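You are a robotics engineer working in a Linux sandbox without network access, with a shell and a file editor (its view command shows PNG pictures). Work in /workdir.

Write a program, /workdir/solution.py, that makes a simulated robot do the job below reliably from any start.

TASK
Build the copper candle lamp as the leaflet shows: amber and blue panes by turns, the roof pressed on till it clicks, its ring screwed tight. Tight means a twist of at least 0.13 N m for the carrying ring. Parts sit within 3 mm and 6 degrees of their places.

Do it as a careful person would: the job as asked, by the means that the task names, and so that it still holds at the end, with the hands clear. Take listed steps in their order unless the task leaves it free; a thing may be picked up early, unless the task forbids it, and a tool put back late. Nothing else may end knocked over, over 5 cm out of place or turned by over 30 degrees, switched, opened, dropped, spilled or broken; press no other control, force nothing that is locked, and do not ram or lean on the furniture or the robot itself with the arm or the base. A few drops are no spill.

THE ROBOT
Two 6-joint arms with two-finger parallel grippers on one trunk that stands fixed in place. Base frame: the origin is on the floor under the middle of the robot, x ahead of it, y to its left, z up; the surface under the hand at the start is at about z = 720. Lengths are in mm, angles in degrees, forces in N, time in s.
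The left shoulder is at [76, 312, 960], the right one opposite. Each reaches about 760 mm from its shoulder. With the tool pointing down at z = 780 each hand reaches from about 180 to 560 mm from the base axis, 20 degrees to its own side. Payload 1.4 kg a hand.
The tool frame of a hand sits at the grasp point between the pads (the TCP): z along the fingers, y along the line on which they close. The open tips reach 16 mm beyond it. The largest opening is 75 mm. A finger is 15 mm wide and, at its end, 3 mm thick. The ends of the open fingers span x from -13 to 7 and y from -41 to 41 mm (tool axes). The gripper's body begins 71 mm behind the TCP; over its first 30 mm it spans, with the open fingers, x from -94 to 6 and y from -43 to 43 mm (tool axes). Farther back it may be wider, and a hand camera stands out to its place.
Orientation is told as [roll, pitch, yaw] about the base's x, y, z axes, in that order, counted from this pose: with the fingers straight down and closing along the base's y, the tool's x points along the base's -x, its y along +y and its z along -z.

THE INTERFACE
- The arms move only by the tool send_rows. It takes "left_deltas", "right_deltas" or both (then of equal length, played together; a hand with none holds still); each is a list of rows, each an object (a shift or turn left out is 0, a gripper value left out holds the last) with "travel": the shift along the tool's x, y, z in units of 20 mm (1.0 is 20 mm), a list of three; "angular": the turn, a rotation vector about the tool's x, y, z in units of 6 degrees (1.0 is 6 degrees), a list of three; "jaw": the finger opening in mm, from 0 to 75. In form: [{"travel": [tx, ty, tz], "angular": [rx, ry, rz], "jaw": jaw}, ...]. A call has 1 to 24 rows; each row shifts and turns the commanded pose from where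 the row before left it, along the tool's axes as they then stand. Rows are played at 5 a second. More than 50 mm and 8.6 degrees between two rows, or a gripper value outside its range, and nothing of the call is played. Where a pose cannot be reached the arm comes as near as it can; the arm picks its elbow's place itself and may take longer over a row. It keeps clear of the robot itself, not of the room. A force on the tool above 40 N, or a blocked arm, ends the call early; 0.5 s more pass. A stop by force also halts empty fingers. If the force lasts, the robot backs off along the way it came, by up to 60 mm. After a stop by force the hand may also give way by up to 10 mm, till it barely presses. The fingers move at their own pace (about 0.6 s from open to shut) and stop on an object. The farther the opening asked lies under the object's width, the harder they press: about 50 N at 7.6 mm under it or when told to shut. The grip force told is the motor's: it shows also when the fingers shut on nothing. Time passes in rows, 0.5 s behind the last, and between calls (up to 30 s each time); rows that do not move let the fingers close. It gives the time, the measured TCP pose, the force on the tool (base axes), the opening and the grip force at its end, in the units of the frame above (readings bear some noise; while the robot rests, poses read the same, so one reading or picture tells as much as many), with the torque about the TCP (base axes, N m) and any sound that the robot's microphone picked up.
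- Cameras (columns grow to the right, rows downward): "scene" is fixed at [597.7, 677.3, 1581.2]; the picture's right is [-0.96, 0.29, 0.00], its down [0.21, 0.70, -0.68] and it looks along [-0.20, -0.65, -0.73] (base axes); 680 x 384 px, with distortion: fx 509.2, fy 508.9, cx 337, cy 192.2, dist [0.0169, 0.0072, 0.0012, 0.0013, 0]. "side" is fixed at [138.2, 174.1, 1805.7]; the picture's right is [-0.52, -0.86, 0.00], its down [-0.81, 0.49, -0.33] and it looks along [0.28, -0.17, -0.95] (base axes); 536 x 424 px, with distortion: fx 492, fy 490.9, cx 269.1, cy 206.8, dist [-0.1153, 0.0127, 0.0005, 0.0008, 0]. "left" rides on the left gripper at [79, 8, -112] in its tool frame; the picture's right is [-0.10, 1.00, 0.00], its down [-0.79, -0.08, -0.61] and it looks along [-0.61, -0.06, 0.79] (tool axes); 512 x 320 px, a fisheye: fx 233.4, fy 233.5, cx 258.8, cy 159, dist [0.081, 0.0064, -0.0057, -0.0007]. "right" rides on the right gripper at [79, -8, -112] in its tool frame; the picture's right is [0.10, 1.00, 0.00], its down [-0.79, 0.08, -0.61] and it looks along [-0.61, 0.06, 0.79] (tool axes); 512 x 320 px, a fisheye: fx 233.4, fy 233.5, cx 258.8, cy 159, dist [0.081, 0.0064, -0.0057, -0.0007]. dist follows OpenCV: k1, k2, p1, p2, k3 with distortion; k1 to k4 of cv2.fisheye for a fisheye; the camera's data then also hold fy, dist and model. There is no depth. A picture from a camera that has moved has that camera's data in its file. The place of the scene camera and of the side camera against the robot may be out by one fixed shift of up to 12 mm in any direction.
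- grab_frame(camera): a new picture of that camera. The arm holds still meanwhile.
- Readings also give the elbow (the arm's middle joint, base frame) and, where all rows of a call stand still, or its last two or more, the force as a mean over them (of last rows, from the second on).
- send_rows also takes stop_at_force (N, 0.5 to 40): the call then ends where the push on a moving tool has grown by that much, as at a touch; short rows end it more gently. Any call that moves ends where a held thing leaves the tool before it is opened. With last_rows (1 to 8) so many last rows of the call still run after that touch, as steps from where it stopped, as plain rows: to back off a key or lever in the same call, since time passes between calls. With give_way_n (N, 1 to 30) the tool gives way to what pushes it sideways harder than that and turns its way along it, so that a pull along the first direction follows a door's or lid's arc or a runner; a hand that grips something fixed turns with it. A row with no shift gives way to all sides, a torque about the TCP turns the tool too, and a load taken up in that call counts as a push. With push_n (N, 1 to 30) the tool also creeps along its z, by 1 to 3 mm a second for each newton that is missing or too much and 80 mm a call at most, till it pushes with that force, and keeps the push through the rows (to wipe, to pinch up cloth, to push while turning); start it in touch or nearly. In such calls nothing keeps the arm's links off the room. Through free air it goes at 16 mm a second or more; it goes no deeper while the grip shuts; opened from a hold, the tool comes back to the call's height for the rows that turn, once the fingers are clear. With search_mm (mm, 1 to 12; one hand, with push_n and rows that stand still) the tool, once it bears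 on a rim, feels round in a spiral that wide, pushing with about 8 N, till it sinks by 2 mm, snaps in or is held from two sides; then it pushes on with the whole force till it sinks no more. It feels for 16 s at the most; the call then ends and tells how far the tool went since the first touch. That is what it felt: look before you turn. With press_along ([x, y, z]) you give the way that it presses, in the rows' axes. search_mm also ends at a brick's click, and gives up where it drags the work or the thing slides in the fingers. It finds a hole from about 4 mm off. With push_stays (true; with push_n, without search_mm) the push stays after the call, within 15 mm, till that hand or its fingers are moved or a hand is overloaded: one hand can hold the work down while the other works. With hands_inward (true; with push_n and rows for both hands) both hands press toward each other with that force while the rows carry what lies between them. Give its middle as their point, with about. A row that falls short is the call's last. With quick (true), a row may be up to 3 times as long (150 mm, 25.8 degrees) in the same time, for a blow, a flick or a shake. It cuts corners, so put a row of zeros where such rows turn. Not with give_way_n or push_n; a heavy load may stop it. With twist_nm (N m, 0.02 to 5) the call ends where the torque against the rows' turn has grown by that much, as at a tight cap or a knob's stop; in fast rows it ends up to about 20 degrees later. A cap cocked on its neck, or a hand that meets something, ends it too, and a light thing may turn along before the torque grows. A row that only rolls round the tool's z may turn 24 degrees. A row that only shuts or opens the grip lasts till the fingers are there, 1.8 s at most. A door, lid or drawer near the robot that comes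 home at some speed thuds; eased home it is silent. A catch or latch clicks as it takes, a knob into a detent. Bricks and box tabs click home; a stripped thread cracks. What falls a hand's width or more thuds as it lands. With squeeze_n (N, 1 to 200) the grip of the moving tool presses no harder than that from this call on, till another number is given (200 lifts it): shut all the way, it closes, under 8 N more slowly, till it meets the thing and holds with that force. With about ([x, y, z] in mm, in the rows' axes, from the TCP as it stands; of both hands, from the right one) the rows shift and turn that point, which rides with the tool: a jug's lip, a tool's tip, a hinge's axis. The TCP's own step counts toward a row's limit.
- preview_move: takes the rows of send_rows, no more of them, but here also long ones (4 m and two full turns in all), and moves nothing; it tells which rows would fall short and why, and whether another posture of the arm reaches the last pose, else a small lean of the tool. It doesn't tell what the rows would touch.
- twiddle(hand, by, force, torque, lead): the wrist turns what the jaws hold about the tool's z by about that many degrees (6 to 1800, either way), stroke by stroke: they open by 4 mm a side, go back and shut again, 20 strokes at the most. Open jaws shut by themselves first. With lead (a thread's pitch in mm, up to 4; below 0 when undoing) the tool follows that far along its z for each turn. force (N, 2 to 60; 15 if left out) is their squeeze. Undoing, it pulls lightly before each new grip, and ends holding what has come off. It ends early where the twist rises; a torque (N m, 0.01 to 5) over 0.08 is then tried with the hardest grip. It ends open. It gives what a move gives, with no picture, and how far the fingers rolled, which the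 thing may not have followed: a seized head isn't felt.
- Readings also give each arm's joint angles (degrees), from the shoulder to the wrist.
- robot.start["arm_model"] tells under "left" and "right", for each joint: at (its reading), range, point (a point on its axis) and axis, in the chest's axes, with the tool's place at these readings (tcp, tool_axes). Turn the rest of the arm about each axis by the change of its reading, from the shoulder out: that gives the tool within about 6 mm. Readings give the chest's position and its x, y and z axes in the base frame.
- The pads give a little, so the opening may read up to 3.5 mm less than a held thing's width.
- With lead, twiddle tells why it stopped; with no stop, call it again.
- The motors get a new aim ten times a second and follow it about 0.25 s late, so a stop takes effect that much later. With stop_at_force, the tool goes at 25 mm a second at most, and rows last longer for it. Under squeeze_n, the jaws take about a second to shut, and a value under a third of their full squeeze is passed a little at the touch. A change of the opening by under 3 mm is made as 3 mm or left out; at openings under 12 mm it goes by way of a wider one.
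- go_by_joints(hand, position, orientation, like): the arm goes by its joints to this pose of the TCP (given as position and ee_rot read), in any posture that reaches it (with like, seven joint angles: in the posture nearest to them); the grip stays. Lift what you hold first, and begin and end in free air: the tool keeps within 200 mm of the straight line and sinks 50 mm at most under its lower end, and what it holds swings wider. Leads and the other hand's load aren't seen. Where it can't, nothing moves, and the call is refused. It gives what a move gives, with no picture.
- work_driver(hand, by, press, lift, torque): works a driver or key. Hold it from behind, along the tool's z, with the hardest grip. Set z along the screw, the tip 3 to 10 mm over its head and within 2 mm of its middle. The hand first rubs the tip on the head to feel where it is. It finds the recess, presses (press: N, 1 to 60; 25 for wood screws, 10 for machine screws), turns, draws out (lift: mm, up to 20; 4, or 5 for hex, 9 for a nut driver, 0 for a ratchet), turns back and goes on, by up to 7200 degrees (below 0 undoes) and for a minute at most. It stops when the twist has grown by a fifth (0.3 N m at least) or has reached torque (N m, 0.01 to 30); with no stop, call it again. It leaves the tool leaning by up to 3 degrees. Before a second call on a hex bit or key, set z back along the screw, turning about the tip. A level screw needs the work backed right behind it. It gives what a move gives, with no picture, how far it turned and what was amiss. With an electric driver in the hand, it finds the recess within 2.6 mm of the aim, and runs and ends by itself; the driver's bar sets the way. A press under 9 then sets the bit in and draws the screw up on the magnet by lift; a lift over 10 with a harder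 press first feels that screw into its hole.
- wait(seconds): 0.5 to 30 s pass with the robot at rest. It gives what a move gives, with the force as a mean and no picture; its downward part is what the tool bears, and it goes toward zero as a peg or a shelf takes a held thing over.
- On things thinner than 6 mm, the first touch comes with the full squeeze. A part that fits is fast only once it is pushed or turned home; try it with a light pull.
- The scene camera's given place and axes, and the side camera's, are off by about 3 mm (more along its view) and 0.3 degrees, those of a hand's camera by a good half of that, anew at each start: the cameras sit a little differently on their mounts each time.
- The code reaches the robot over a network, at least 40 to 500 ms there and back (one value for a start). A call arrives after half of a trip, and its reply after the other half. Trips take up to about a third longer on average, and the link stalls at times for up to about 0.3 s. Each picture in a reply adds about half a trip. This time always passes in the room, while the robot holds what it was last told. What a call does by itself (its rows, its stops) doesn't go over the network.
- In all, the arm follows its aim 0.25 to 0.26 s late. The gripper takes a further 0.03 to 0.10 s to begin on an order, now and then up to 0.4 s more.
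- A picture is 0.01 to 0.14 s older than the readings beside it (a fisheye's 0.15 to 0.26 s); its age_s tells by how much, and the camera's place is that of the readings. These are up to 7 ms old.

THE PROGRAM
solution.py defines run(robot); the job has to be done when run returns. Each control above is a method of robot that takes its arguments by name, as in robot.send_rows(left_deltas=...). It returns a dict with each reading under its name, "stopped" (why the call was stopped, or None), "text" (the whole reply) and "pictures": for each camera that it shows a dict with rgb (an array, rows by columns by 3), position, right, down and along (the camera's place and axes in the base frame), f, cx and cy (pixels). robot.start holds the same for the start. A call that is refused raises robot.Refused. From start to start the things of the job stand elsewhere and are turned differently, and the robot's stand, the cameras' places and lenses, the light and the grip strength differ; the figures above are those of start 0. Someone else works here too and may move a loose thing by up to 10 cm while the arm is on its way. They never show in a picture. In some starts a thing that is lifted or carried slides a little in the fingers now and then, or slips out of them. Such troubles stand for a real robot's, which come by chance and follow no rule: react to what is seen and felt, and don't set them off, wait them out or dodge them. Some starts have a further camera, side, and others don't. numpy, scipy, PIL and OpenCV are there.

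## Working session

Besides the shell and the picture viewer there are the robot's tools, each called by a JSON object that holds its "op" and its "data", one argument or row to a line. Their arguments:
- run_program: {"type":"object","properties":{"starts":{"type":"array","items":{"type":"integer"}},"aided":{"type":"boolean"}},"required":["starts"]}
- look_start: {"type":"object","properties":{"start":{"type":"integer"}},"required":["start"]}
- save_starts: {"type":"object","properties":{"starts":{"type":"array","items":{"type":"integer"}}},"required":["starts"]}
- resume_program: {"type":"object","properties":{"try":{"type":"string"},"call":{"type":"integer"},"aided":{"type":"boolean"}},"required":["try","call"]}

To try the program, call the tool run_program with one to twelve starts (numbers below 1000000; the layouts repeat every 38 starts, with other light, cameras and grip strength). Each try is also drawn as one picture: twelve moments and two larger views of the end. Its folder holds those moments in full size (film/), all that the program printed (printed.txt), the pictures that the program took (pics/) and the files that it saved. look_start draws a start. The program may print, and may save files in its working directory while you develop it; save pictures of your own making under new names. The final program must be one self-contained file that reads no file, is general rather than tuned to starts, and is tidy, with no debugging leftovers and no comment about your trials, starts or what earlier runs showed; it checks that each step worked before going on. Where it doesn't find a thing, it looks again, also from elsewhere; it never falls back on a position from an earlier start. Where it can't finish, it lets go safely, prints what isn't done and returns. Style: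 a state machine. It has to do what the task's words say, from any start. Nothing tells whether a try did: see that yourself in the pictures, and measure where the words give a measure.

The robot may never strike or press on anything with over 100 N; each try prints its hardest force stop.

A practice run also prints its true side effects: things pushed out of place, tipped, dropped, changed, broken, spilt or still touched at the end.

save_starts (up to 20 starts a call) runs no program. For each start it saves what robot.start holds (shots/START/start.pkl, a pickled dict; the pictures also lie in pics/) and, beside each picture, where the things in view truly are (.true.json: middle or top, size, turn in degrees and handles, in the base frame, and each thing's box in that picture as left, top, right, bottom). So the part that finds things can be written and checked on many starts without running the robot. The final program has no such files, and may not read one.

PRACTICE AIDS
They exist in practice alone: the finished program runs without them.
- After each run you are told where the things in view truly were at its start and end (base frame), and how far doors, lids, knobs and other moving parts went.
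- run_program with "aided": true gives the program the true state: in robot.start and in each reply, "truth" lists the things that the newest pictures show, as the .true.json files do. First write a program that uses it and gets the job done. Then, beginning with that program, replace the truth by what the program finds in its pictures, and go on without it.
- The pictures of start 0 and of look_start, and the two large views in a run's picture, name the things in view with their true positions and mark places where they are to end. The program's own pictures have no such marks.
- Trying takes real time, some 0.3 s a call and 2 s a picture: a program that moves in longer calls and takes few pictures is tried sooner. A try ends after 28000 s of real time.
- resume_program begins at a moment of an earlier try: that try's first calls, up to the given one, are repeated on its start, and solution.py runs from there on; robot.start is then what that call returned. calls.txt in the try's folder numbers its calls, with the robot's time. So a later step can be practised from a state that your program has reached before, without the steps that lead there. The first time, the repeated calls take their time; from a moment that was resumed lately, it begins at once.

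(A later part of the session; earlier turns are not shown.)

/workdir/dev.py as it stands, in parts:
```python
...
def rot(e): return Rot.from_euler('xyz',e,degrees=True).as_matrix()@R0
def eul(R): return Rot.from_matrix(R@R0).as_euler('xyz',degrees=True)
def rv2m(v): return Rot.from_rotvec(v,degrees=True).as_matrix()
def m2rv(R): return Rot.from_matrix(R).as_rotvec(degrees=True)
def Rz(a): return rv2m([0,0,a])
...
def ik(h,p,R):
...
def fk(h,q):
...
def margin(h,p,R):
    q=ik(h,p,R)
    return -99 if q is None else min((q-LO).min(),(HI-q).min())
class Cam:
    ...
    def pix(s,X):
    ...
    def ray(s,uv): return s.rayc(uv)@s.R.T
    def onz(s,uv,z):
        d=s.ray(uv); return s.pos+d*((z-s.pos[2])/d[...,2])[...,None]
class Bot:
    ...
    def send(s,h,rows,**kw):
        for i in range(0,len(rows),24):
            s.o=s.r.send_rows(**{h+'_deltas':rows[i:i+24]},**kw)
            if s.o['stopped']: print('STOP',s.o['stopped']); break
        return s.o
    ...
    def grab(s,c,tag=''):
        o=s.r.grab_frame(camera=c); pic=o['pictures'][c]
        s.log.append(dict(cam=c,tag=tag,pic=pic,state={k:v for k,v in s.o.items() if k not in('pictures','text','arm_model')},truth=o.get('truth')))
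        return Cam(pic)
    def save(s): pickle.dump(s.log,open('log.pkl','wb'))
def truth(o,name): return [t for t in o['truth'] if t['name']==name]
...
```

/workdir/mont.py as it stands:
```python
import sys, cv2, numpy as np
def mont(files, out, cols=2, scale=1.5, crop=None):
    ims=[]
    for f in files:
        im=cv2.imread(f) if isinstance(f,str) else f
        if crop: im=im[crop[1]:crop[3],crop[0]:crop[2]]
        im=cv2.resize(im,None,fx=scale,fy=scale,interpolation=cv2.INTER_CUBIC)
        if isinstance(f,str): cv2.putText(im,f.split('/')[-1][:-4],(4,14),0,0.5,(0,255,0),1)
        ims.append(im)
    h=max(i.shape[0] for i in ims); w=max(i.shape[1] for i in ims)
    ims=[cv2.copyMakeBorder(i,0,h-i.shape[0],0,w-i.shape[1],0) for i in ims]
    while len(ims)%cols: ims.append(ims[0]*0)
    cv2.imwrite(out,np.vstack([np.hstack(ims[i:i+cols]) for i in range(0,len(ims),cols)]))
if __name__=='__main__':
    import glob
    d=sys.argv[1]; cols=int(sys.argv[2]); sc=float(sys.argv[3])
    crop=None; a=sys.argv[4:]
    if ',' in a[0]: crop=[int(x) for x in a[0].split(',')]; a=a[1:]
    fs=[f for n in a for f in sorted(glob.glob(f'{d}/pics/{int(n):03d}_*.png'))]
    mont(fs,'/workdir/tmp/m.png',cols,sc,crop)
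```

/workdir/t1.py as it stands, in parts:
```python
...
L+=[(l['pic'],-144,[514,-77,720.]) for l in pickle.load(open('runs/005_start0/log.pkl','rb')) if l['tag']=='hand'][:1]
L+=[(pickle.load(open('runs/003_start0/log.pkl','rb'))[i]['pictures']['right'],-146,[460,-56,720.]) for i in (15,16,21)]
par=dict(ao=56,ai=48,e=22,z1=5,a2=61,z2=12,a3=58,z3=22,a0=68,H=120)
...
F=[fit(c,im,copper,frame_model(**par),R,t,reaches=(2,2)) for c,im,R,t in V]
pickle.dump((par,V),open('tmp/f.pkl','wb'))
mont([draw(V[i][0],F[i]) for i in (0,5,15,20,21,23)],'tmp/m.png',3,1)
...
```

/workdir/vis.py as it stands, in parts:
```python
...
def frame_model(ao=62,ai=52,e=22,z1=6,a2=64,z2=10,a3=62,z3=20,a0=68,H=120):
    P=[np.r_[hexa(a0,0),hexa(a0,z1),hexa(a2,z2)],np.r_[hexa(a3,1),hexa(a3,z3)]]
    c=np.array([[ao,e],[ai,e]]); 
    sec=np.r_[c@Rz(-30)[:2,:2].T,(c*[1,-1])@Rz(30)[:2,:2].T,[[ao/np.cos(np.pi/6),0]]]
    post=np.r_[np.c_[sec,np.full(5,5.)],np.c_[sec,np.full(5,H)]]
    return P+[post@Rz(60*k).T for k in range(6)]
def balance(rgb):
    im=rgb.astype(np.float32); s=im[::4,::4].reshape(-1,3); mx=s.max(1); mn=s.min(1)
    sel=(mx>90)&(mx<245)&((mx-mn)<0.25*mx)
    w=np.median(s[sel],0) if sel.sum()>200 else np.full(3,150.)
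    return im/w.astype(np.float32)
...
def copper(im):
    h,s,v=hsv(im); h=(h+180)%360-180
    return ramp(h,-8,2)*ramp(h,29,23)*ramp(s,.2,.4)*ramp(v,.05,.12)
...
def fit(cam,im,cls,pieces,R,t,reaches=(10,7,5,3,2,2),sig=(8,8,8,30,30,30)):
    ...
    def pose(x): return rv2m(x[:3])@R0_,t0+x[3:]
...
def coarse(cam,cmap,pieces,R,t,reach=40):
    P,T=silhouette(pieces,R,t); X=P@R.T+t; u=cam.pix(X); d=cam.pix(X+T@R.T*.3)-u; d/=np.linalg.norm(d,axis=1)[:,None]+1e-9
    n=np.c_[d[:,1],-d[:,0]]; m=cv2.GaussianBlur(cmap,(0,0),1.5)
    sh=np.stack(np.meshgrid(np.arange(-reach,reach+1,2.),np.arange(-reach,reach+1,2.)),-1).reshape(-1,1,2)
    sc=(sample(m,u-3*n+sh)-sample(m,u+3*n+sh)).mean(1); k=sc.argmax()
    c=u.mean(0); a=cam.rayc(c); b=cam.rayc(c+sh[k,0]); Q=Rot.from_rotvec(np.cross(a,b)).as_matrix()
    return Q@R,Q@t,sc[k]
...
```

View /workdir/tmp/m.png

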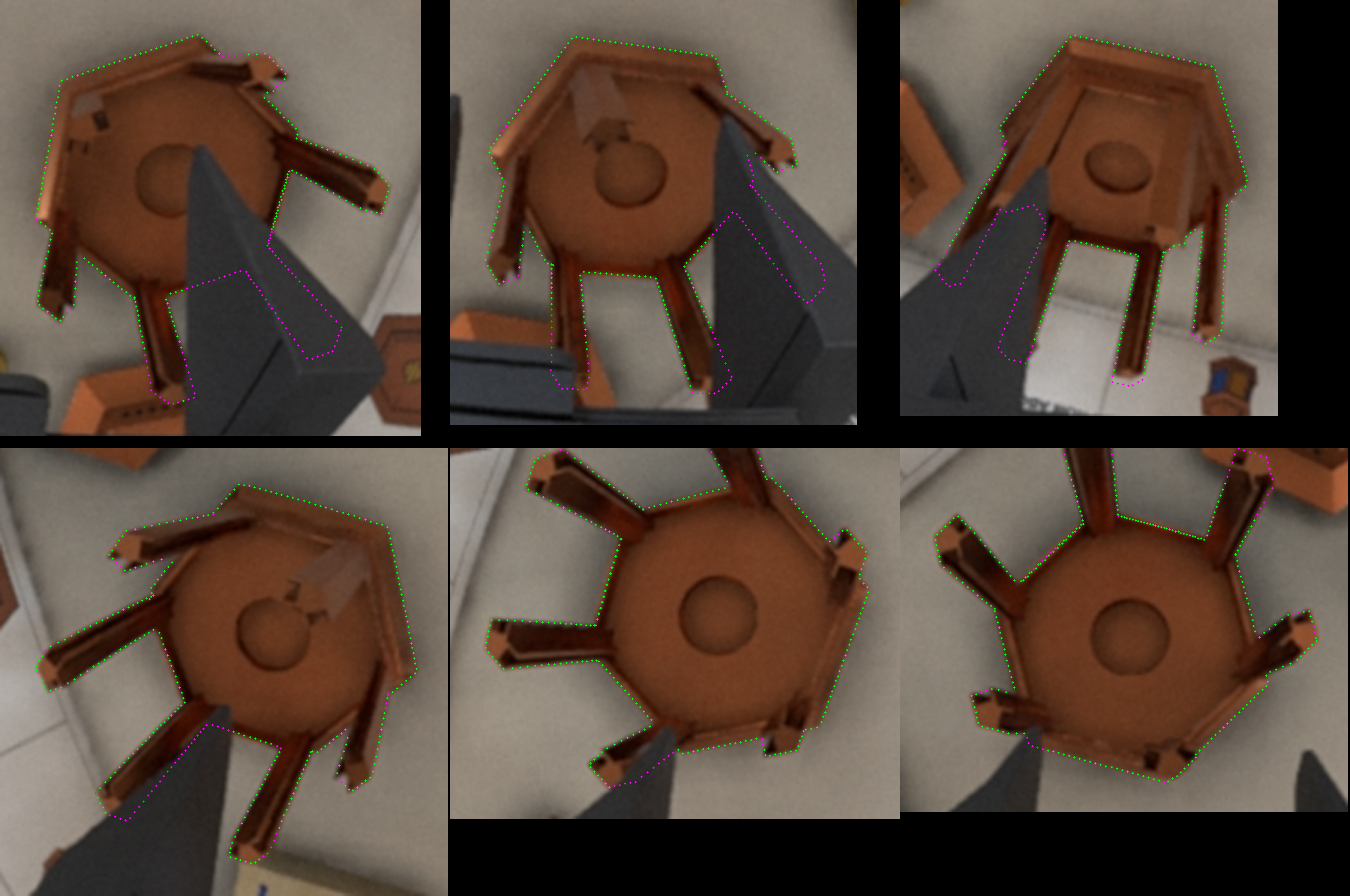

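```bash
cd /workdir; sed -i "s/for i in (15,16,21)/for i in (14,15,20)/" t1.py; time python3 t1.py
```

```text
{'ao': 57.6, 'ai': 49.5, 'e': 22.6, 'z1': 4.4, 'a2': 59.2, 'z2': 13.7, 'a3': 55.9, 'z3': 31.7, 'a0': 68, 'H': 119.6} bias -0.27 good/rms [0.78 0.36]
sd {'ao': 0.03, 'ai': 0.05, 'e': 0.04, 'z1': 0.19, 'a2': 1.36, 'z2': 1.24, 'a3': 0.09, 'z3': 0.15, 'H': 0.12}
{'ao': 57.6, 'ai': 49.5, 'e': 22.6, 'z1': 3.8, 'a2': 59.5, 'z2': 14.6, 'a3': 55.7, 'z3': 31.9, 'a0': 68, 'H': 119.4} bias -0.30 good/rms [0.78 0.34]
sd {'ao': 0.03, 'ai': 0.05, 'e': 0.04, 'z1': 0.18, 'a2': 1.14, 'z2': 1.4, 'a3': 0.09, 'z3': 0.14, 'H': 0.11}
{'ao': 57.6, 'ai': 49.5, 'e': 22.6, 'z1': 3.8, 'a2': 58.7, 'z2': 15.6, 'a3': 55.7, 'z3': 31.8, 'a0': 68, 'H': 119.3} bias -0.30 good/rms [0.78 0.34]
sd {'ao': 0.03, 'ai': 0.05, 'e': 0.04, 'z1': 0.18, 'a2': 1.12, 'z2': 1.42, 'a3': 0.09, 'z3': 0.14, 'H': 0.12}
{'ao': 57.6, 'ai': 49.5, 'e': 22.6, 'z1': 3.8, 'a2': 58.1, 'z2': 16.5, 'a3': 55.7, 'z3': 31.9, 'a0': 68, 'H': 119.3} bias -0.30 good/rms [0.78 0.34]
sd {'ao': 0.03, 'ai': 0.05, 'e': 0.04, 'z1': 0.18, 'a2': 1.13, 'z2': 1.42, 'a3': 0.09, 'z3': 0.14, 'H': 0.12}
rot err [-0.4  -0.6   0.79] cam err [ 0.52 -0.47 -3.46] 0.48 0.48
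rot err [-0.99 -0.64  0.59] cam err [-0.4   2.37 -3.64] 0.67 0.37
rot err [-0.76 -0.59  0.93] cam err [-0.93  1.15 -5.26] 0.61 0.30
rot err [-1.21 -0.67  0.59] cam err [-0.61  2.2  -4.55] 0.66 0.36
rot err [-0.76 -0.44  1.04] cam err [-0.96 -0.28 -4.55] 0.81 0.35
rot err [-0.96  0.11  0.85] cam err [ 1.39 -0.94 -1.61] 0.76 0.40
rot err [-0.96 -0.25  0.45] cam err [-0.1   0.63 -1.61] 0.83 0.40
rot err [-0.78 -0.38  0.62] cam err [-0.02 -0.15 -1.43] 0.86 0.37
rot err [-0.9  -0.19  0.87] cam err [-0.45  1.88 -1.06] 0.90 0.43
rot err [-0.47 -0.46  0.96] cam err [-0.84  0.91 -1.56] 0.83 0.42
rot err [-1.08 -0.42  0.45] cam err [-0.28  0.39 -1.32] 0.74 0.51
rot err [-0.71 -0.35  0.76] cam err [-0.82  1.28 -1.18] 0.74 0.51
rot err [-0.84 -0.54  0.33] cam err [-1.61  3.24 -3.37] 0.91 0.36
rot err [-0.78 -0.56  0.39] cam err [-1.7   1.64 -3.54] 0.91 0.44
rot err [-0.87 -0.29  0.56] cam err [-1.01  1.92 -3.19] 0.93 0.41
rot err [-0.97 -0.46  0.27] cam err [-1.16  2.92 -3.81] 0.80 0.43
rot err [-0.77 -0.33  0.48] cam err [-2.03  3.06 -3.35] 0.81 0.41
rot err [-0.9  -0.18  0.52] cam err [-1.58  3.07 -3.9 ] 0.88 0.38
rot err [-1.12 -0.2   0.18] cam err [-1.46  1.33 -1.98] 0.85 0.40
rot err [-1.07  0.    0.41] cam err [-0.74  2.6  -3.48] 0.73 0.35
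rot err [1.09 5.34 3.47] cam err [-5.06  4.26 -3.21] 0.63 0.40
rot err [-0.86 -0.32 -0.08] cam err [-2.67  2.86 -1.3 ] 0.84 0.48
rot err [-0.69 -0.18  0.05] cam err [-3.54  3.19 -0.47] 0.59 0.47
rot err [-0.54 -0.14  0.21] cam err [-1.11  3.05 -1.59] 0.88 0.48
real	0m3.339s
user	0m3.765s
sys	0m0.243s
```

```bash
cd /workdir; cat > t2.py <<'EOF'
from vis import *
from mont import mont
par,V=pickle.load(open('tmp/f.pkl','rb'))
def avg(pts,cond,mirror=True):
    acc=[]
    for cam,im,R,t in V:
        c=-R.T@t
        for k in range(6):
            Q=Rz(60*k)
            for m in ((1,-1) if mirror else (1,)):
                P=(pts*[m,1,1])@Q.T
                ctr=P.reshape(-1,3).mean(0); v=(c-ctr)@Q*[m,1,1]
                u=cam.pix(P@R.T+t)
                if cond(v) and u.min()>0 and u[...,1].max()<319:
                    s=cv2.remap(im,u[...,0].astype(np.float32),u[...,1].astype(np.float32),cv2.INTER_CUBIC)
                    if (s.max(2)-s.min(2)<.06).mean()<.5 or np.median(s)>.6: acc.append(s)
    print(len(acc)); return (np.clip(np.mean(acc,0),0,1)**.8*255).astype(np.uint8)[...,::-1].copy()
# side frame: y outward (side normal at 90 deg), x along the side
g=np.stack(np.meshgrid(np.arange(15,40,.04),np.arange(62,40,-.04)),-1)
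out=[]
for z in (120,):
    for cond in (lambda v: np.hypot(v[0],v[1])<.3*v[2] and v[2]<200, lambda v: v[0]<-.4*v[2] and abs(v[1])<.3*v[2] and v[2]<200):
        im=avg(np.concatenate([g,np.full(g.shape[:2]+(1,),z)],-1),cond)
        for x in range(16,40,2): cv2.line(im,(int((x-15)*25),0),(int((x-15)*25),12),(255,255,255)); cv2.putText(im,str(x),(int((x-15)*25)-8,25),0,.4,(255,255,255))
        for y in range(42,62,2): cv2.line(im,(0,int((62-y)*25)),(12,int((62-y)*25)),(255,255,255)); cv2.putText(im,str(y),(14,int((62-y)*25)+4),0,.4,(255,255,255))
        out.append(im)
# elevation of the outer face, seen from outside
g=np.stack(np.meshgrid(np.arange(-40,40,.16),np.arange(60,-10,-.16)),-1)
im=avg(np.stack([g[...,0],np.full(g.shape[:2],57.),g[...,1]],-1),lambda v: v[1]>.7*v[2] and abs(v[0])<.6*v[1])
for y in range(0,60,5): cv2.putText(im,'- %d'%y,(0,int((60-y)/.16)+4),0,.4,(255,255,255))
out.append(im)
g=np.stack(np.meshgrid(np.arange(-30,30,.2),np.arange(30,-30,-.2)),-1)
o2=[]
for z in (16,20,24):
    im=avg(np.concatenate([g,np.full(g.shape[:2]+(1,),z)],-1),lambda v: v[1]<-.25*v[2] and abs(v[0])<-.6*v[1] and v[2]<280)
    cv2.circle(im,(150,150),100,(0,255,0)); o2.append(im)
out.append(np.vstack([np.hstack(o2[:2]),np.hstack([o2[2],o2[2]*0])]))
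mont(out,'tmp/m.png',2,1)
EOF
python3 t2.py
```

```text
18
21
6
36
36
40
```

View /workdir/tmp/m.png

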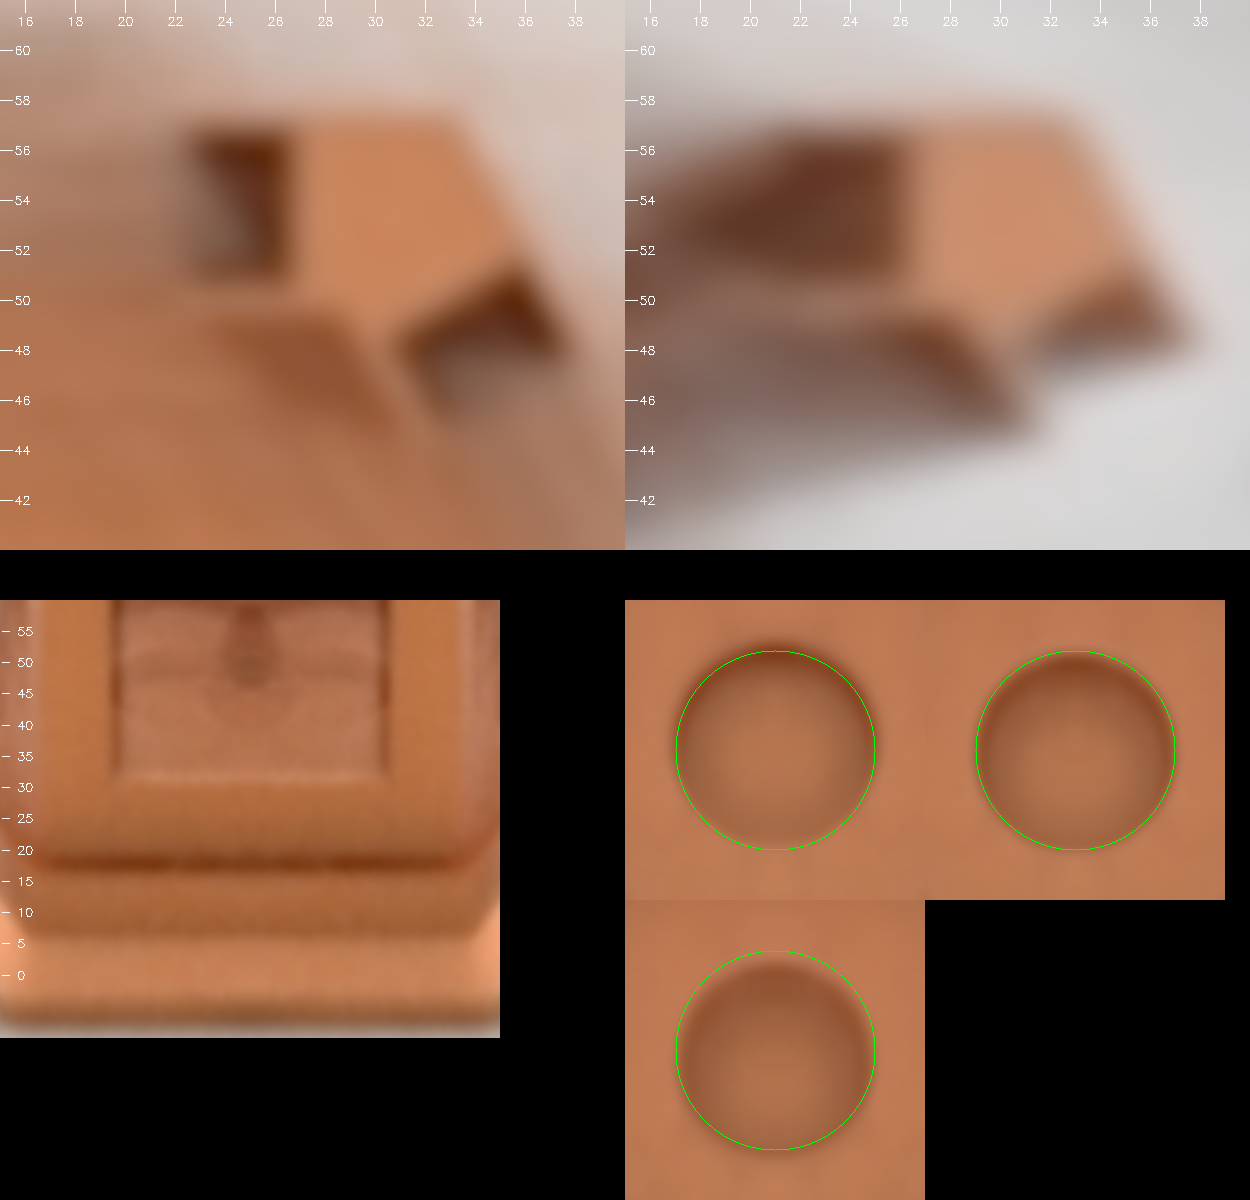

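```bash
cd /workdir
cat >> dev.py <<'EOF'
def jrows(b,h,p,R,jaw=None):
    qa=ik(h,*b.cmd[h]); qb=ik(h,p,R)
    if qa is None: qa=ik(h,*b.pose(h))
    for n in range(1,200):
        P=[fk(h,qa+(qb-qa)*i/n) for i in range(n+1)]
        if all(np.linalg.norm(a[0]-c[0])<35 and np.linalg.norm(m2rv(a[1].T@c[1]))<8 for a,c in zip(P,P[1:])): break
    return sum((b.rows(h,p_,R_,jaw,50,8.5) for p_,R_ in P[1:]),[]),P
def goto(b,h,p,R,jaw=None):
    if np.ndim(R)==1: R=rot(R)
    if margin(h,p,R)<.5: print('UNREACHABLE',h,p,eul(R),ik(h,p,R)); return
    rows,_=jrows(b,h,p,R,jaw); b.send(h,rows); pm,Rm=b.pose(h)
    if b.o['stopped'] or np.linalg.norm(pm-p)>8: print('OFF',h,p,pm); b.cmd[h]=(pm,Rm)
def TR(yaw,lean,roll=0): return Rz(yaw)@rot([0,-lean,0])@rv2m([roll,0,0])
def cam_at(h,R,tgt,dist,d=(-.47,0,.88)):
    cy=8 if h=='left' else -8
    return np.asarray(tgt,float)-R@np.array(d)*dist-R@[79,cy,-112]
HP=np.array([[0,41,18],[0,-41,18],[-94,60,-50],[-94,-60,-50],[95,0,-100],[6,60,-55],[6,-60,-55]])
PARK={'left':([250,480,1000],[0,-20,40]),'right':([250,-480,1000],[0,-20,-40])}
EOF
cat > solution.py <<'EOF'
import sys; sys.path.insert(0,'/workdir')
from dev import *
def run(robot):
    b=Bot(robot); rng=np.random.default_rng(1)
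    C=np.array(truth(robot.start,'copper frame')[0]['centre'])
    for h,o in (('right','left'),('left','right')):
        goto(b,o,*PARK[o])
        n=0
        while n<22:
            R=TR(rng.uniform(-150,150),rng.uniform(-10,50),rng.uniform(-20,20))
            p=cam_at(h,R,C,rng.uniform(210,330),d=(-.45+rng.uniform(-.08,.08),rng.uniform(-.35,.35),.88))
            if margin(h,p,R)<2: continue
            keep=dict(b.cmd); rows,P=jrows(b,h,p,R); b.cmd=keep
            X=np.concatenate([p_+HP@R_.T for p_,R_ in P[1:]])
            if X[:,2].min()<875 or X[:,0].max()>600 or X[:,0].min()<150 or len(rows)>22: continue
            goto(b,h,p,R); b.grab(h,'frame'); n+=1
            t=[t for t in b.log[-1]['truth'] if t['name']=='copper frame']
            if t: C=np.array(t[0]['centre'])
    b.save()
EOF
```

```text
(no output)
```

{"op": "run_program", "data": {
  "starts": [0,10,25],
  "aided": true
}}

```text
start 0: the program ran to its end; ended at 137 s after 90 calls; force stops 0; side effects: none; picture: runs/006_start0/film.png
truly, at the start (base frame, mm): copper frame middle [460.0, -56.0, 780.0], turned -146.0 degrees; candle holder middle [440.0, -229.0, 743.0], turned 93.0 degrees; short candle middle [370.0, 97.0, 750.0], turned 65.0 degrees; amber pane middle [509.0, 236.0, 777.0], turned -113.0 degrees; blue pane middle [474.0, 157.0, 777.0], turned -113.0 degrees; amber pane middle [520.0, 137.0, 777.0], turned -113.0 degrees; blue pane middle [554.0, 216.0, 777.0], turned -113.0 degrees; amber pane middle [600.0, 196.0, 777.0], turned -113.0 degrees; blue pane middle [566.0, 117.0, 777.0], turned -113.0 degrees; copper roof middle [572.0, -253.0, 765.0], turned -90.0 degrees; carrying ring middle [460.0, -386.0, 728.0], turned 161.0 degrees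; button peg middle [440.0, 440.0, 748.0], turned 180.0 degrees; button peg middle [490.0, 440.0, 748.0], turned 180.0 degrees; cedar rail middle [545.0, 440.0, 801.0], turned -90.0 degrees; drilled stile middle [390.0, 700.0, 738.0], turned -90.0 degrees; rail rack middle [525.0, 440.0, 733.0], turned -90.0 degrees
truly, at the end (base frame, mm): copper frame middle [460.0, -56.0, 780.0], turned -146.0 degrees; candle holder middle [440.0, -229.0, 743.0], turned 93.0 degrees; short candle middle [370.0, 97.0, 750.0], turned 65.0 degrees; amber pane middle [509.0, 236.0, 777.0], turned -113.0 degrees; blue pane middle [474.0, 157.0, 777.0], turned -113.0 degrees; amber pane middle [520.0, 137.0, 777.0], turned -113.0 degrees; blue pane middle [554.0, 216.0, 777.0], turned -113.0 degrees; amber pane middle [600.0, 196.0, 777.0], turned -113.0 degrees; blue pane middle [566.0, 117.0, 777.0], turned -113.0 degrees; copper roof middle [572.0, -253.0, 765.0], turned -90.0 degrees; carrying ring middle [460.0, -386.0, 728.0], turned 161.0 degrees; pane rack middle [537.0, 176.0, 732.0], turned -113.0 degrees; candle lamp leaflet middle [764.0, -36.0, 853.0], turned -89.0 degrees

start 10: the program ran to its end; ended at 150 s after 90 calls; force stops 0; side effects: none; picture: runs/006_start10/film.png
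truly, at the start (base frame, mm): copper frame middle [406.0, -14.0, 780.0], turned 167.0 degrees; candle holder middle [524.0, -202.0, 743.0], turned 63.0 degrees; short candle middle [358.0, 107.0, 750.0], turned -81.0 degrees; amber pane middle [414.0, 255.0, 777.0], turned -57.0 degrees; blue pane middle [461.0, 183.0, 777.0], turned -57.0 degrees; amber pane middle [503.0, 210.0, 777.0], turned -57.0 degrees; blue pane middle [456.0, 282.0, 777.0], turned -57.0 degrees; amber pane middle [497.0, 310.0, 777.0], turned -57.0 degrees; blue pane middle [544.0, 238.0, 777.0], turned -57.0 degrees; copper roof middle [499.0, -353.0, 765.0], turned -88.0 degrees; carrying ring middle [425.0, -209.0, 728.0], turned 168.0 degrees; button peg middle [390.0, 490.0, 748.0], turned 180.0 degrees; button peg middle [440.0, 490.0, 748.0], turned 180.0 degrees; cedar rail middle [495.0, 490.0, 801.0], turned -90.0 degrees; drilled stile middle [340.0, 750.0, 738.0], turned -90.0 degrees; rail rack middle [475.0, 490.0, 733.0], turned -90.0 degrees
truly, at the end (base frame, mm): copper frame middle [406.0, -14.0, 780.0], turned 167.0 degrees; candle holder middle [524.0, -202.0, 743.0], turned 63.0 degrees; short candle middle [358.0, 107.0, 750.0], turned -81.0 degrees; amber pane middle [414.0, 255.0, 777.0], turned -57.0 degrees; blue pane middle [461.0, 183.0, 777.0], turned -57.0 degrees; amber pane middle [503.0, 210.0, 777.0], turned -57.0 degrees; blue pane middle [456.0, 282.0, 777.0], turned -57.0 degrees; amber pane middle [497.0, 310.0, 777.0], turned -57.0 degrees; blue pane middle [544.0, 238.0, 777.0], turned -57.0 degrees; copper roof middle [499.0, -353.0, 765.0], turned -88.0 degrees; carrying ring middle [425.0, -209.0, 728.0], turned 168.0 degrees; pane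 rack middle [479.0, 246.0, 732.0], turned -57.0 degrees; candle lamp leaflet middle [700.0, -14.0, 853.0], turned -91.0 degrees

start 25: the program ran to its end; ended at 144 s after 90 calls; force stops 0; side effects: none; picture: runs/006_start25/film.png
truly, at the start (base frame, mm): copper frame middle [455.0, 48.0, 780.0], turned 24.0 degrees; candle holder middle [602.0, -49.0, 743.0], turned -127.0 degrees; short candle middle [299.0, 228.0, 750.0], turned -161.0 degrees; amber pane middle [420.0, 375.0, 777.0], turned -104.0 degrees; blue pane middle [400.0, 291.0, 777.0], turned -104.0 degrees; amber pane middle [449.0, 279.0, 777.0], turned -104.0 degrees; blue pane middle [469.0, 363.0, 777.0], turned -104.0 degrees; amber pane middle [518.0, 351.0, 777.0], turned -104.0 degrees; blue pane middle [497.0, 267.0, 777.0], turned -104.0 degrees; copper roof middle [544.0, -236.0, 765.0], turned 5.0 degrees; carrying ring middle [390.0, -175.0, 728.0], turned 1.0 degrees; button peg middle [390.0, 590.0, 748.0], turned 180.0 degrees; button peg middle [440.0, 590.0, 748.0], turned 180.0 degrees; cedar rail middle [495.0, 590.0, 801.0], turned -90.0 degrees; rail rack middle [475.0, 590.0, 733.0], turned -90.0 degrees; cedar rail middle [555.0, 590.0, 801.0], turned -90.0 degrees
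truly, at the end (base frame, mm): copper frame middle [455.0, 48.0, 780.0], turned 24.0 degrees; candle holder middle [602.0, -49.0, 743.0], turned -127.0 degrees; short candle middle [299.0, 228.0, 750.0], turned -161.0 degrees; amber pane middle [420.0, 375.0, 777.0], turned -104.0 degrees; blue pane middle [400.0, 291.0, 777.0], turned -104.0 degrees; amber pane middle [449.0, 279.0, 777.0], turned -104.0 degrees; blue pane middle [469.0, 363.0, 777.0], turned -104.0 degrees; amber pane middle [518.0, 351.0, 777.0], turned -104.0 degrees; blue pane middle [497.0, 267.0, 777.0], turned -104.0 degrees; copper roof middle [544.0, -236.0, 765.0], turned 5.0 degrees; carrying ring middle [390.0, -175.0, 728.0], turned 1.0 degrees; pane rack middle [459.0, 321.0, 732.0], turned -104.0 degrees; candle lamp leaflet middle [683.0, 222.0, 853.0], turned -86.0 degrees
STOP stopped in row 15 (right hand): the arm was blocked (forearm on something outside); the commanded pose is now the measured one
OFF right [250, -480, 1000] [ 384.4 -347.4  977.9]
```

```bash
cd /workdir; ls runs/006_start25/film; sed -n 44,48p runs/006_start25/calls.txt; python3 -c "
from mont import *
import glob,pickle
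mont(sorted(glob.glob('runs/006_start25/film/*.png'))[5:9],'tmp/m.png',2,1)
L=pickle.load(open('runs/006_start25/log.pkl','rb'))
print({k:v for k,v in L[21]['state'].items() if 'right' in k});print({k:v for k,v in L[22]['state'].items() if 'right' in k})
"
```

```text
00_0s.png
01_13s.png
02_28s.png
03_42s.png
04_57s.png
05_70s.png
06_78s.png
07_91s.png
08_106s.png
09_117s.png
10_132s.png
11_144s.png
44 69.9 s send_rows
45 70.1 s grab_frame
46 73.7 s send_rows
47 77.8 s send_rows
48 78.0 s grab_frame
{'right_position': [357.2, -5.9, 910.6], 'right_ee_rot': [-0.7, -14.6, 64.7], 'right_force': [1.7, 3.1, -0.5], 'right_ft_torque': [-0.04, 0.05, -0.05], 'right_opening': 75.0, 'right_grasp_force': 0.0, 'right_joint angles': [45.0, 29.6, 0.0, 82.2, 54.2, 85.8, -19.1], 'right_elbow': [166.0, -193.9, 1189.9], "right joints allow a turn about the tool's z of": [140.0, -100.0]}
{'right_position': [384.9, -345.5, 977.7], 'right_ee_rot': [0.8, -18.9, 2.3], 'right_force': [0.7, 3.1, -0.6], 'right_ft_torque': [0.01, 0.03, 0.01], 'right_opening': 75.0, 'right_grasp_force': 0.1, 'right_joint angles': [-8.8, 4.5, 0.0, 100.1, 56.9, 85.7, -10.5], 'right_elbow': [99.9, -305.7, 1223.0], 'the right forearm leant on something, up to 19 N': ''}
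```

View /workdir/tmp/m.png

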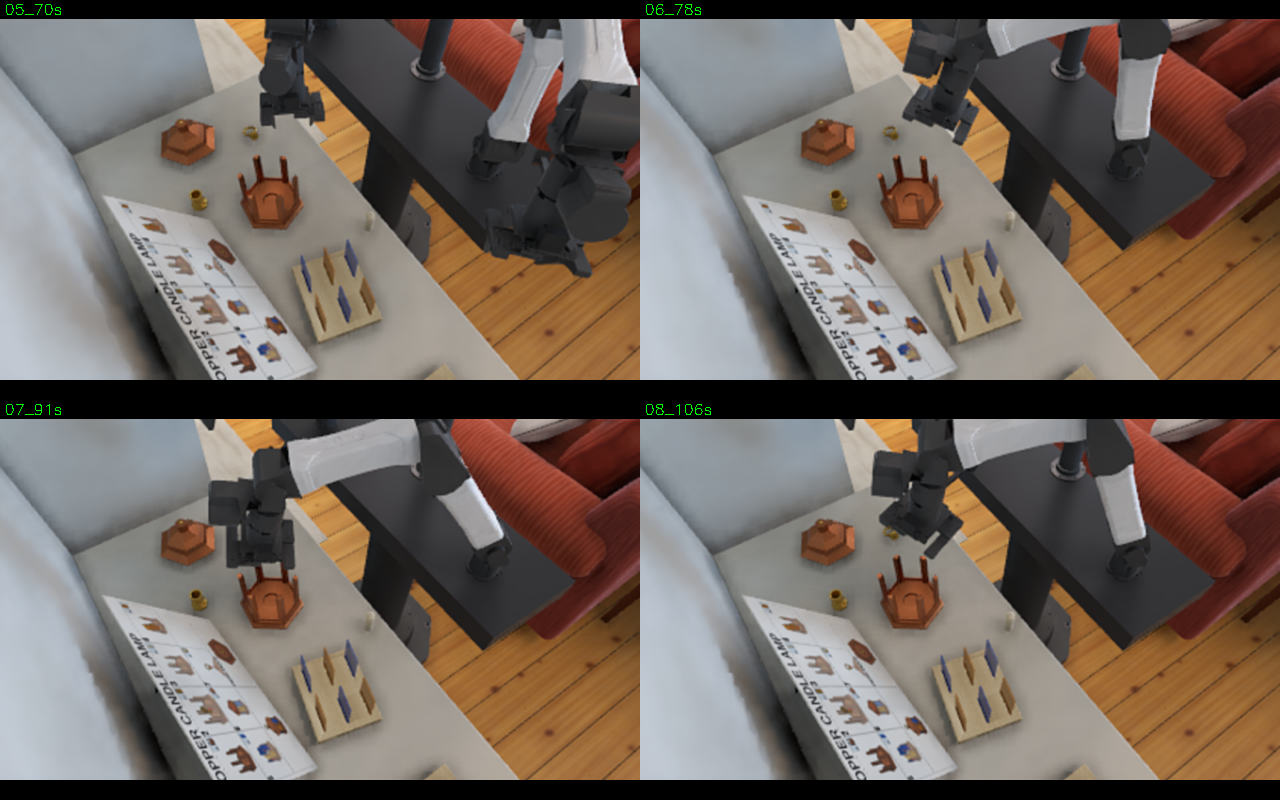

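```bash
cd /workdir; cat > t3.py <<'EOF'
from vis import *
import json,glob
from mont import mont
rows=[]
for s in range(38):
    d=pickle.load(open(f'shots/{s}/start.pkl','rb')); th={}
    for f in glob.glob(f'shots/{s}/pics/*.true.json'):
        for t in json.load(open(f))['things']: th[(t['name'],tuple(t['centre']))]=t
    peg=min(t['centre'] for t in th.values() if t['name']=='button peg')
    g=lambda n:[t['centre'] for t in th.values() if t['name']==n][0]
    O=np.array([g(n) for n in ('copper frame','candle holder','short candle','copper roof','carrying ring')])
    rows.append((peg[1],peg[0],s,O[:,0].min()-peg[0],O[:,1].min(),d['right_position'][1],d['right_joint angles'][0]))
print(' | '.join('%d: peg %d,%d minx %d miny %d Ry %d'%(r[2],r[1],r[0],r[3],r[4],r[5]) for r in sorted(rows)))
ims=[cv2.imread(f'shots/{s}/pics/000_{c}.png') for s,c in ((31,'side'),(6,'side'),(12,'side'),(37,'scene'),(20,'scene'),(7,'scene'))]
mont(ims,'tmp/m.png',3,.75)
EOF
python3 t3.py
```

```text
4: peg 340,440 minx -74 miny -282 Ry -92 | 5: peg 390,440 minx -72 miny -271 Ry -106 | 23: peg 390,440 minx -58 miny -279 Ry -81 | 35: peg 390,440 minx -88 miny -369 Ry -157 | 0: peg 440,440 minx -70 miny -386 Ry -161 | 21: peg 440,440 minx -53 miny -254 Ry -443 | 24: peg 440,440 minx -50 miny -388 Ry -454 | 11: peg 490,440 minx -108 miny -280 Ry -130 | 31: peg 490,440 minx -42 miny -383 Ry -121 | 36: peg 340,490 minx -92 miny -287 Ry -92 | 3: peg 390,490 minx -77 miny -235 Ry -88 | 10: peg 390,490 minx -32 miny -353 Ry -90 | 18: peg 390,490 minx -39 miny -261 Ry -40 | 22: peg 390,490 minx -73 miny -363 Ry -111 | 26: peg 390,490 minx -70 miny -313 Ry -42 | 32: peg 390,490 minx -81 miny -226 Ry -52 | 1: peg 440,490 minx -77 miny -338 Ry -85 | 20: peg 440,490 minx -86 miny -260 Ry -98 | 29: peg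 440,490 minx -53 miny -239 Ry -80 | 33: peg 440,490 minx -75 miny -260 Ry -420 | 34: peg 440,490 minx -85 miny -216 Ry -48 | 8: peg 490,490 minx -101 miny -257 Ry -416 | 15: peg 490,490 minx -104 miny -282 Ry -60 | 12: peg 340,540 minx -124 miny -257 Ry -46 | 27: peg 390,540 minx -32 miny -211 Ry -26 | 37: peg 390,540 minx -56 miny -129 Ry -23 | 9: peg 440,540 minx -116 miny -215 Ry -75 | 14: peg 440,540 minx -93 miny -229 Ry -83 | 16: peg 440,540 minx -108 miny -250 Ry -400 | 28: peg 440,540 minx -81 miny -214 Ry -51 | 30: peg 440,540 minx -87 miny -182 Ry -33 | 7: peg 490,540 minx -98 miny -270 Ry -78 | 17: peg 490,540 minx -58 miny -311 Ry -415 | 19: peg 490,540 minx -83 miny -302 Ry -71 | 6: peg 340,590 minx -78 miny -221 Ry 10 | 25: peg 390,590 minx -91 miny -236 Ry -35 | 2: peg 440,590 minx -79 miny -213 Ry -34 | 13: peg 390,640 minx -68 miny -228 Ry -26
```

View /workdir/tmp/m.png

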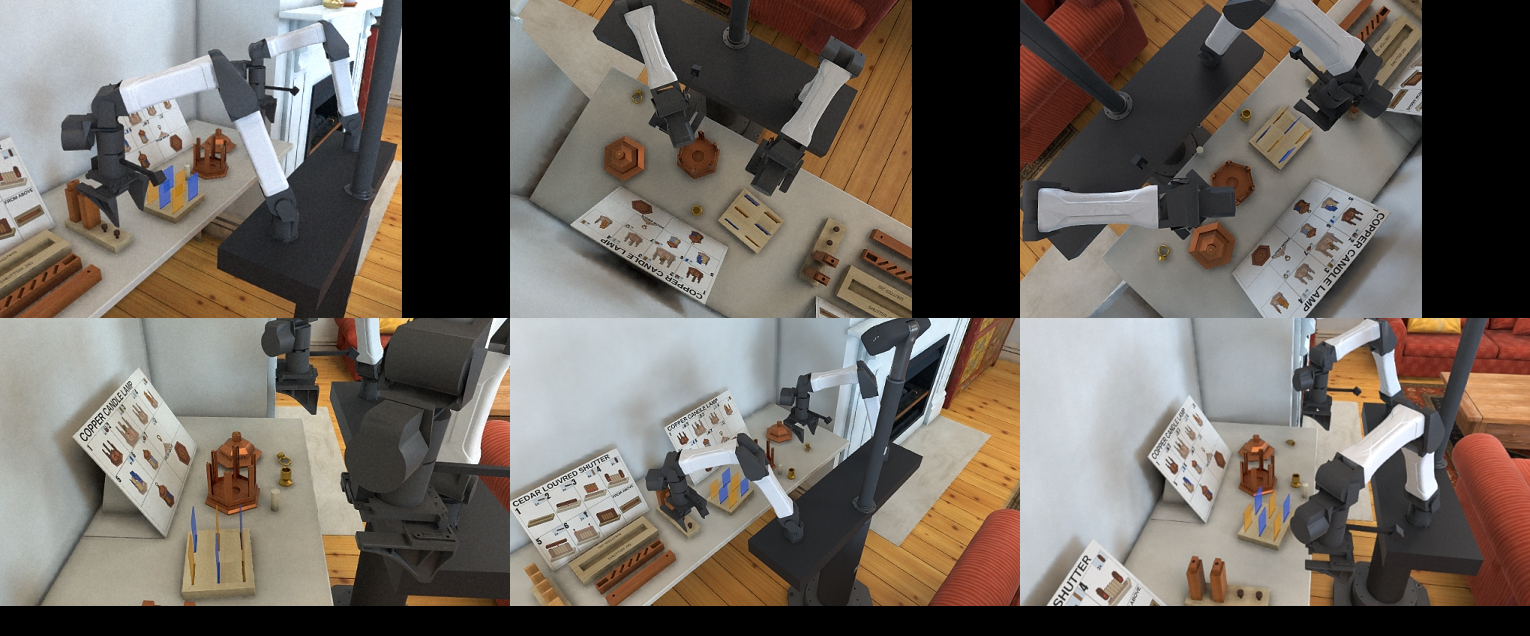

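```bash
cd /workdir; python3 -c "
from mont import *
def c(f,x0,y0,x1,y1,s):
    im=cv2.resize(cv2.imread(f)[y0:y1,x0:x1],None,fx=s,fy=s,interpolation=cv2.INTER_CUBIC)
    for x in range(x0,x1,20): cv2.putText(im,str(x),(int((x-x0)*s),10),0,.35,(0,0,255)); cv2.line(im,(int((x-x0)*s),0),(int((x-x0)*s),5),(0,0,255))
    for y in range(y0,y1,20): cv2.putText(im,'-'+str(y),(0,int((y-y0)*s)+3),0,.35,(0,0,255))
    return im
mont([c('shots/31/pics/000_side.png',280,0,520,240,2.2),c('shots/20/pics/000_scene.png',340,0,580,240,2.2),c('shots/7/pics/000_scene.png',240,0,480,240,2.2)],'tmp/m.png',3,1)"
```

```text
(no output)
```

View /workdir/tmp/m.png

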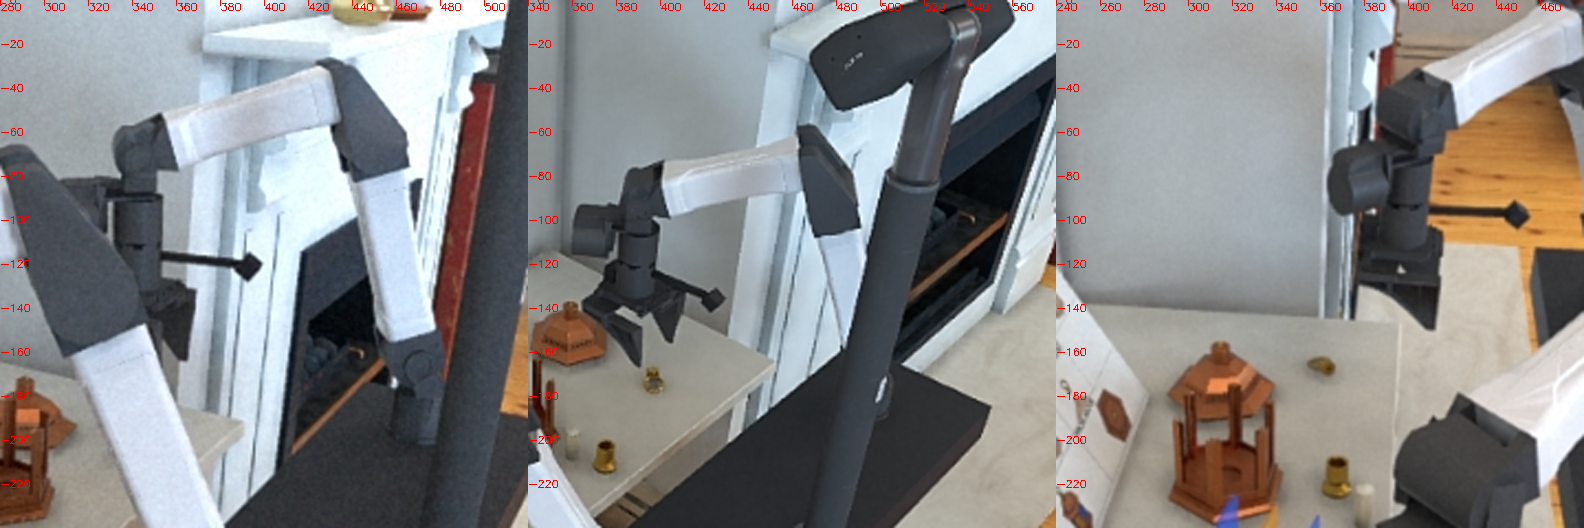

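```bash
cd /workdir; cat > t3.py <<'EOF'
from vis import *
def cam(s,c): return Cam(pickle.load(open(f'shots/{s}/start.pkl','rb'))['pictures'][c])
a=cam(31,'side'); b=cam(20,'scene'); c=cam(7,'scene')
a.pos-=[490,440,0]; b.pos-=[440,490,0]; c.pos-=[490,540,0]
def tri(ua,ub):
    da,db=a.ray(ua),b.ray(ub); t=np.linalg.lstsq(np.c_[da,-db],b.pos-a.pos,rcond=None)[0]; return a.pos+t[0]*da,b.pos+t[1]*db
print('mantel back corner',tri([373,16],[450,16])); print('table corner',a.onz(np.array([390,192.]),720),b.onz(np.array([452,164.]),720),c.onz(np.array([395,147.]),720))
z=tri([373,16],[450,16])[0][2]; print('front corner',a.onz(np.array([424,14.]),z))
EOF
python3 t3.py
cat > t4.py <<'EOF'
from vis import *
from scipy.optimize import least_squares
import sys
par=dict(ao=57.6,ai=49.5,e=22.6,z1=3.8,a2=58.5,z2=16,a3=55.7,z3=32,a0=68,H=119.5); M=frame_model(**par)
D={}
for s in (0,10,25):
  L=pickle.load(open(f'runs/006_start{s}/log.pkl','rb'))
  for l in L:
    h=l['cam']; tr=[t for t in l['truth'] if t['name']=='copper frame'][0]
    cam=Cam(l['pic']); im=balance(cam.rgb); Ro=Rz(tr['yaw']); to=np.r_[tr['centre'][:2],720.]
    R,t,sc=coarse(cam,copper(im),M,cam.R.T@Ro,cam.R.T@(to-cam.pos))
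    f=fit(cam,im,copper,M,R,t,sig=(3,3,3,8,8,8)); f=fit(cam,im,copper,M,f['R'],f['t'],reaches=(3,2,2))
    p=np.array(l['state'][h+'_position']); Rt=rot(l['state'][h+'_ee_rot'])
    if f['good']>.55: D.setdefault((s,h),[]).append(dict(q=ik(h,p,Rt),p=p,Rt=Rt,cR=Rt.T@cam.R,cp=Rt.T@(cam.pos-p),R=f['R'],t=f['t'],Ro=Ro,to=to,good=f['good']))
pickle.dump(D,open('tmp/cal.pkl','wb'))
for k,d in D.items():
    print(k,len(d),'cam in tool sd',np.std([x['cp'] for x in d],0),np.mean([x['cp'] for x in d],0),np.std([m2rv(x['cR']@d[0]['cR'].T) for x in d],0))
    E=[]
    for x in d:
        Rc=x['Ro']@x['R'].T; pc=x['to']-Rc@x['t']; Rt=Rc@x['cR'].T; p=pc-Rt@x['cp']
        E.append(np.r_[m2rv(Rt@x['Rt'].T),p-x['p'],ik(k[1],p,Rt)-x['q']] if ik(k[1],p,Rt) is not None else np.full(12,np.nan))
    print(' mean',np.nanmean(E,0)); print(' sd  ',np.nanstd(E,0))
EOF
python3 t4.py
```

```text
mantel back corner (array([ -14.33, -973.86, 1283.89]), array([ -10.84, -972.48, 1285.41]))
table corner [-131.31 -958.75  720.  ] [-127.83 -959.86  720.  ] [-128.4  -957.35  720.  ]
front corner [ -109.09 -1175.18  1283.89]
(0, 'right') 22 cam in tool sd [0.28 0.36 0.31] [  78.95   -7.75 -113.15] [0.05 0.04 0.06]
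 mean [-1.08 -0.33  0.42 -1.2   0.88 -0.6   0.63  0.12 -0.04  0.18 -1.07  0.06]
 sd   [0.32 0.24 0.27 0.96 1.3  1.09 0.24 0.51 0.8  0.61 0.33 0.37]
(0, 'left') 22 cam in tool sd [0.54 0.37 0.2 ] [  78.98    7.16 -112.8 ] [0.07 0.05 0.04]
 mean [ 2.21  2.95  3.41  2.6  13.22 -6.33  1.56  3.01 -3.98  4.67  0.15 -1.92]
 sd   [0.81 0.76 0.32 2.13 3.68 3.46 0.57 1.97 4.05 2.76 0.57 0.7 ]
(10, 'right') 22 cam in tool sd [0.25 0.26 0.22] [  79.02   -7.76 -113.04] [0.06 0.05 0.1 ]
 mean [-1.65  1.39 -2.98  0.96 -5.77 -1.14 -0.64  1.56 -2.08  2.7  -0.61  2.35]
 sd   [0.33 0.63 0.19 1.64 1.87 1.05 0.24 0.39 0.7  0.46 0.27 0.31]
(10, 'left') 22 cam in tool sd [0.57 0.34 0.25] [  79.07    8.11 -112.53] [0.07 0.05 0.11]
 mean [-1.82 -1.65  2.08 -5.28 -6.26  0.91 -1.15 -2.29  3.41 -3.37  0.48 -3.25]
 sd   [0.48 0.39 0.23 1.91 1.93 2.67 0.37 0.7  1.66 1.23 0.44 0.33]
(25, 'right') 22 cam in tool sd [0.33 0.33 0.2 ] [  78.84   -7.58 -112.95] [0.06 0.07 0.07]
 mean [ 1.06  0.38 -2.29 -2.26  0.04  1.42 -0.13 -1.29  1.97 -1.29  0.49  2.42]
 sd   [0.63 0.31 0.32 2.19 1.65 1.44 0.28 0.61 1.29 0.86 0.42 0.33]
(25, 'left') 22 cam in tool sd [0.39 0.37 0.36] [  78.7     8.03 -112.57] [0.06 0.04 0.05]
 mean [-1.5  -1.9   2.61 -3.15 -5.22 -0.55 -0.79 -2.51  4.16 -4.2   0.46 -3.44]
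 sd   [0.73 0.35 0.22 1.37 1.81 2.   0.25 0.57 1.31 0.93 0.28 0.27]
```

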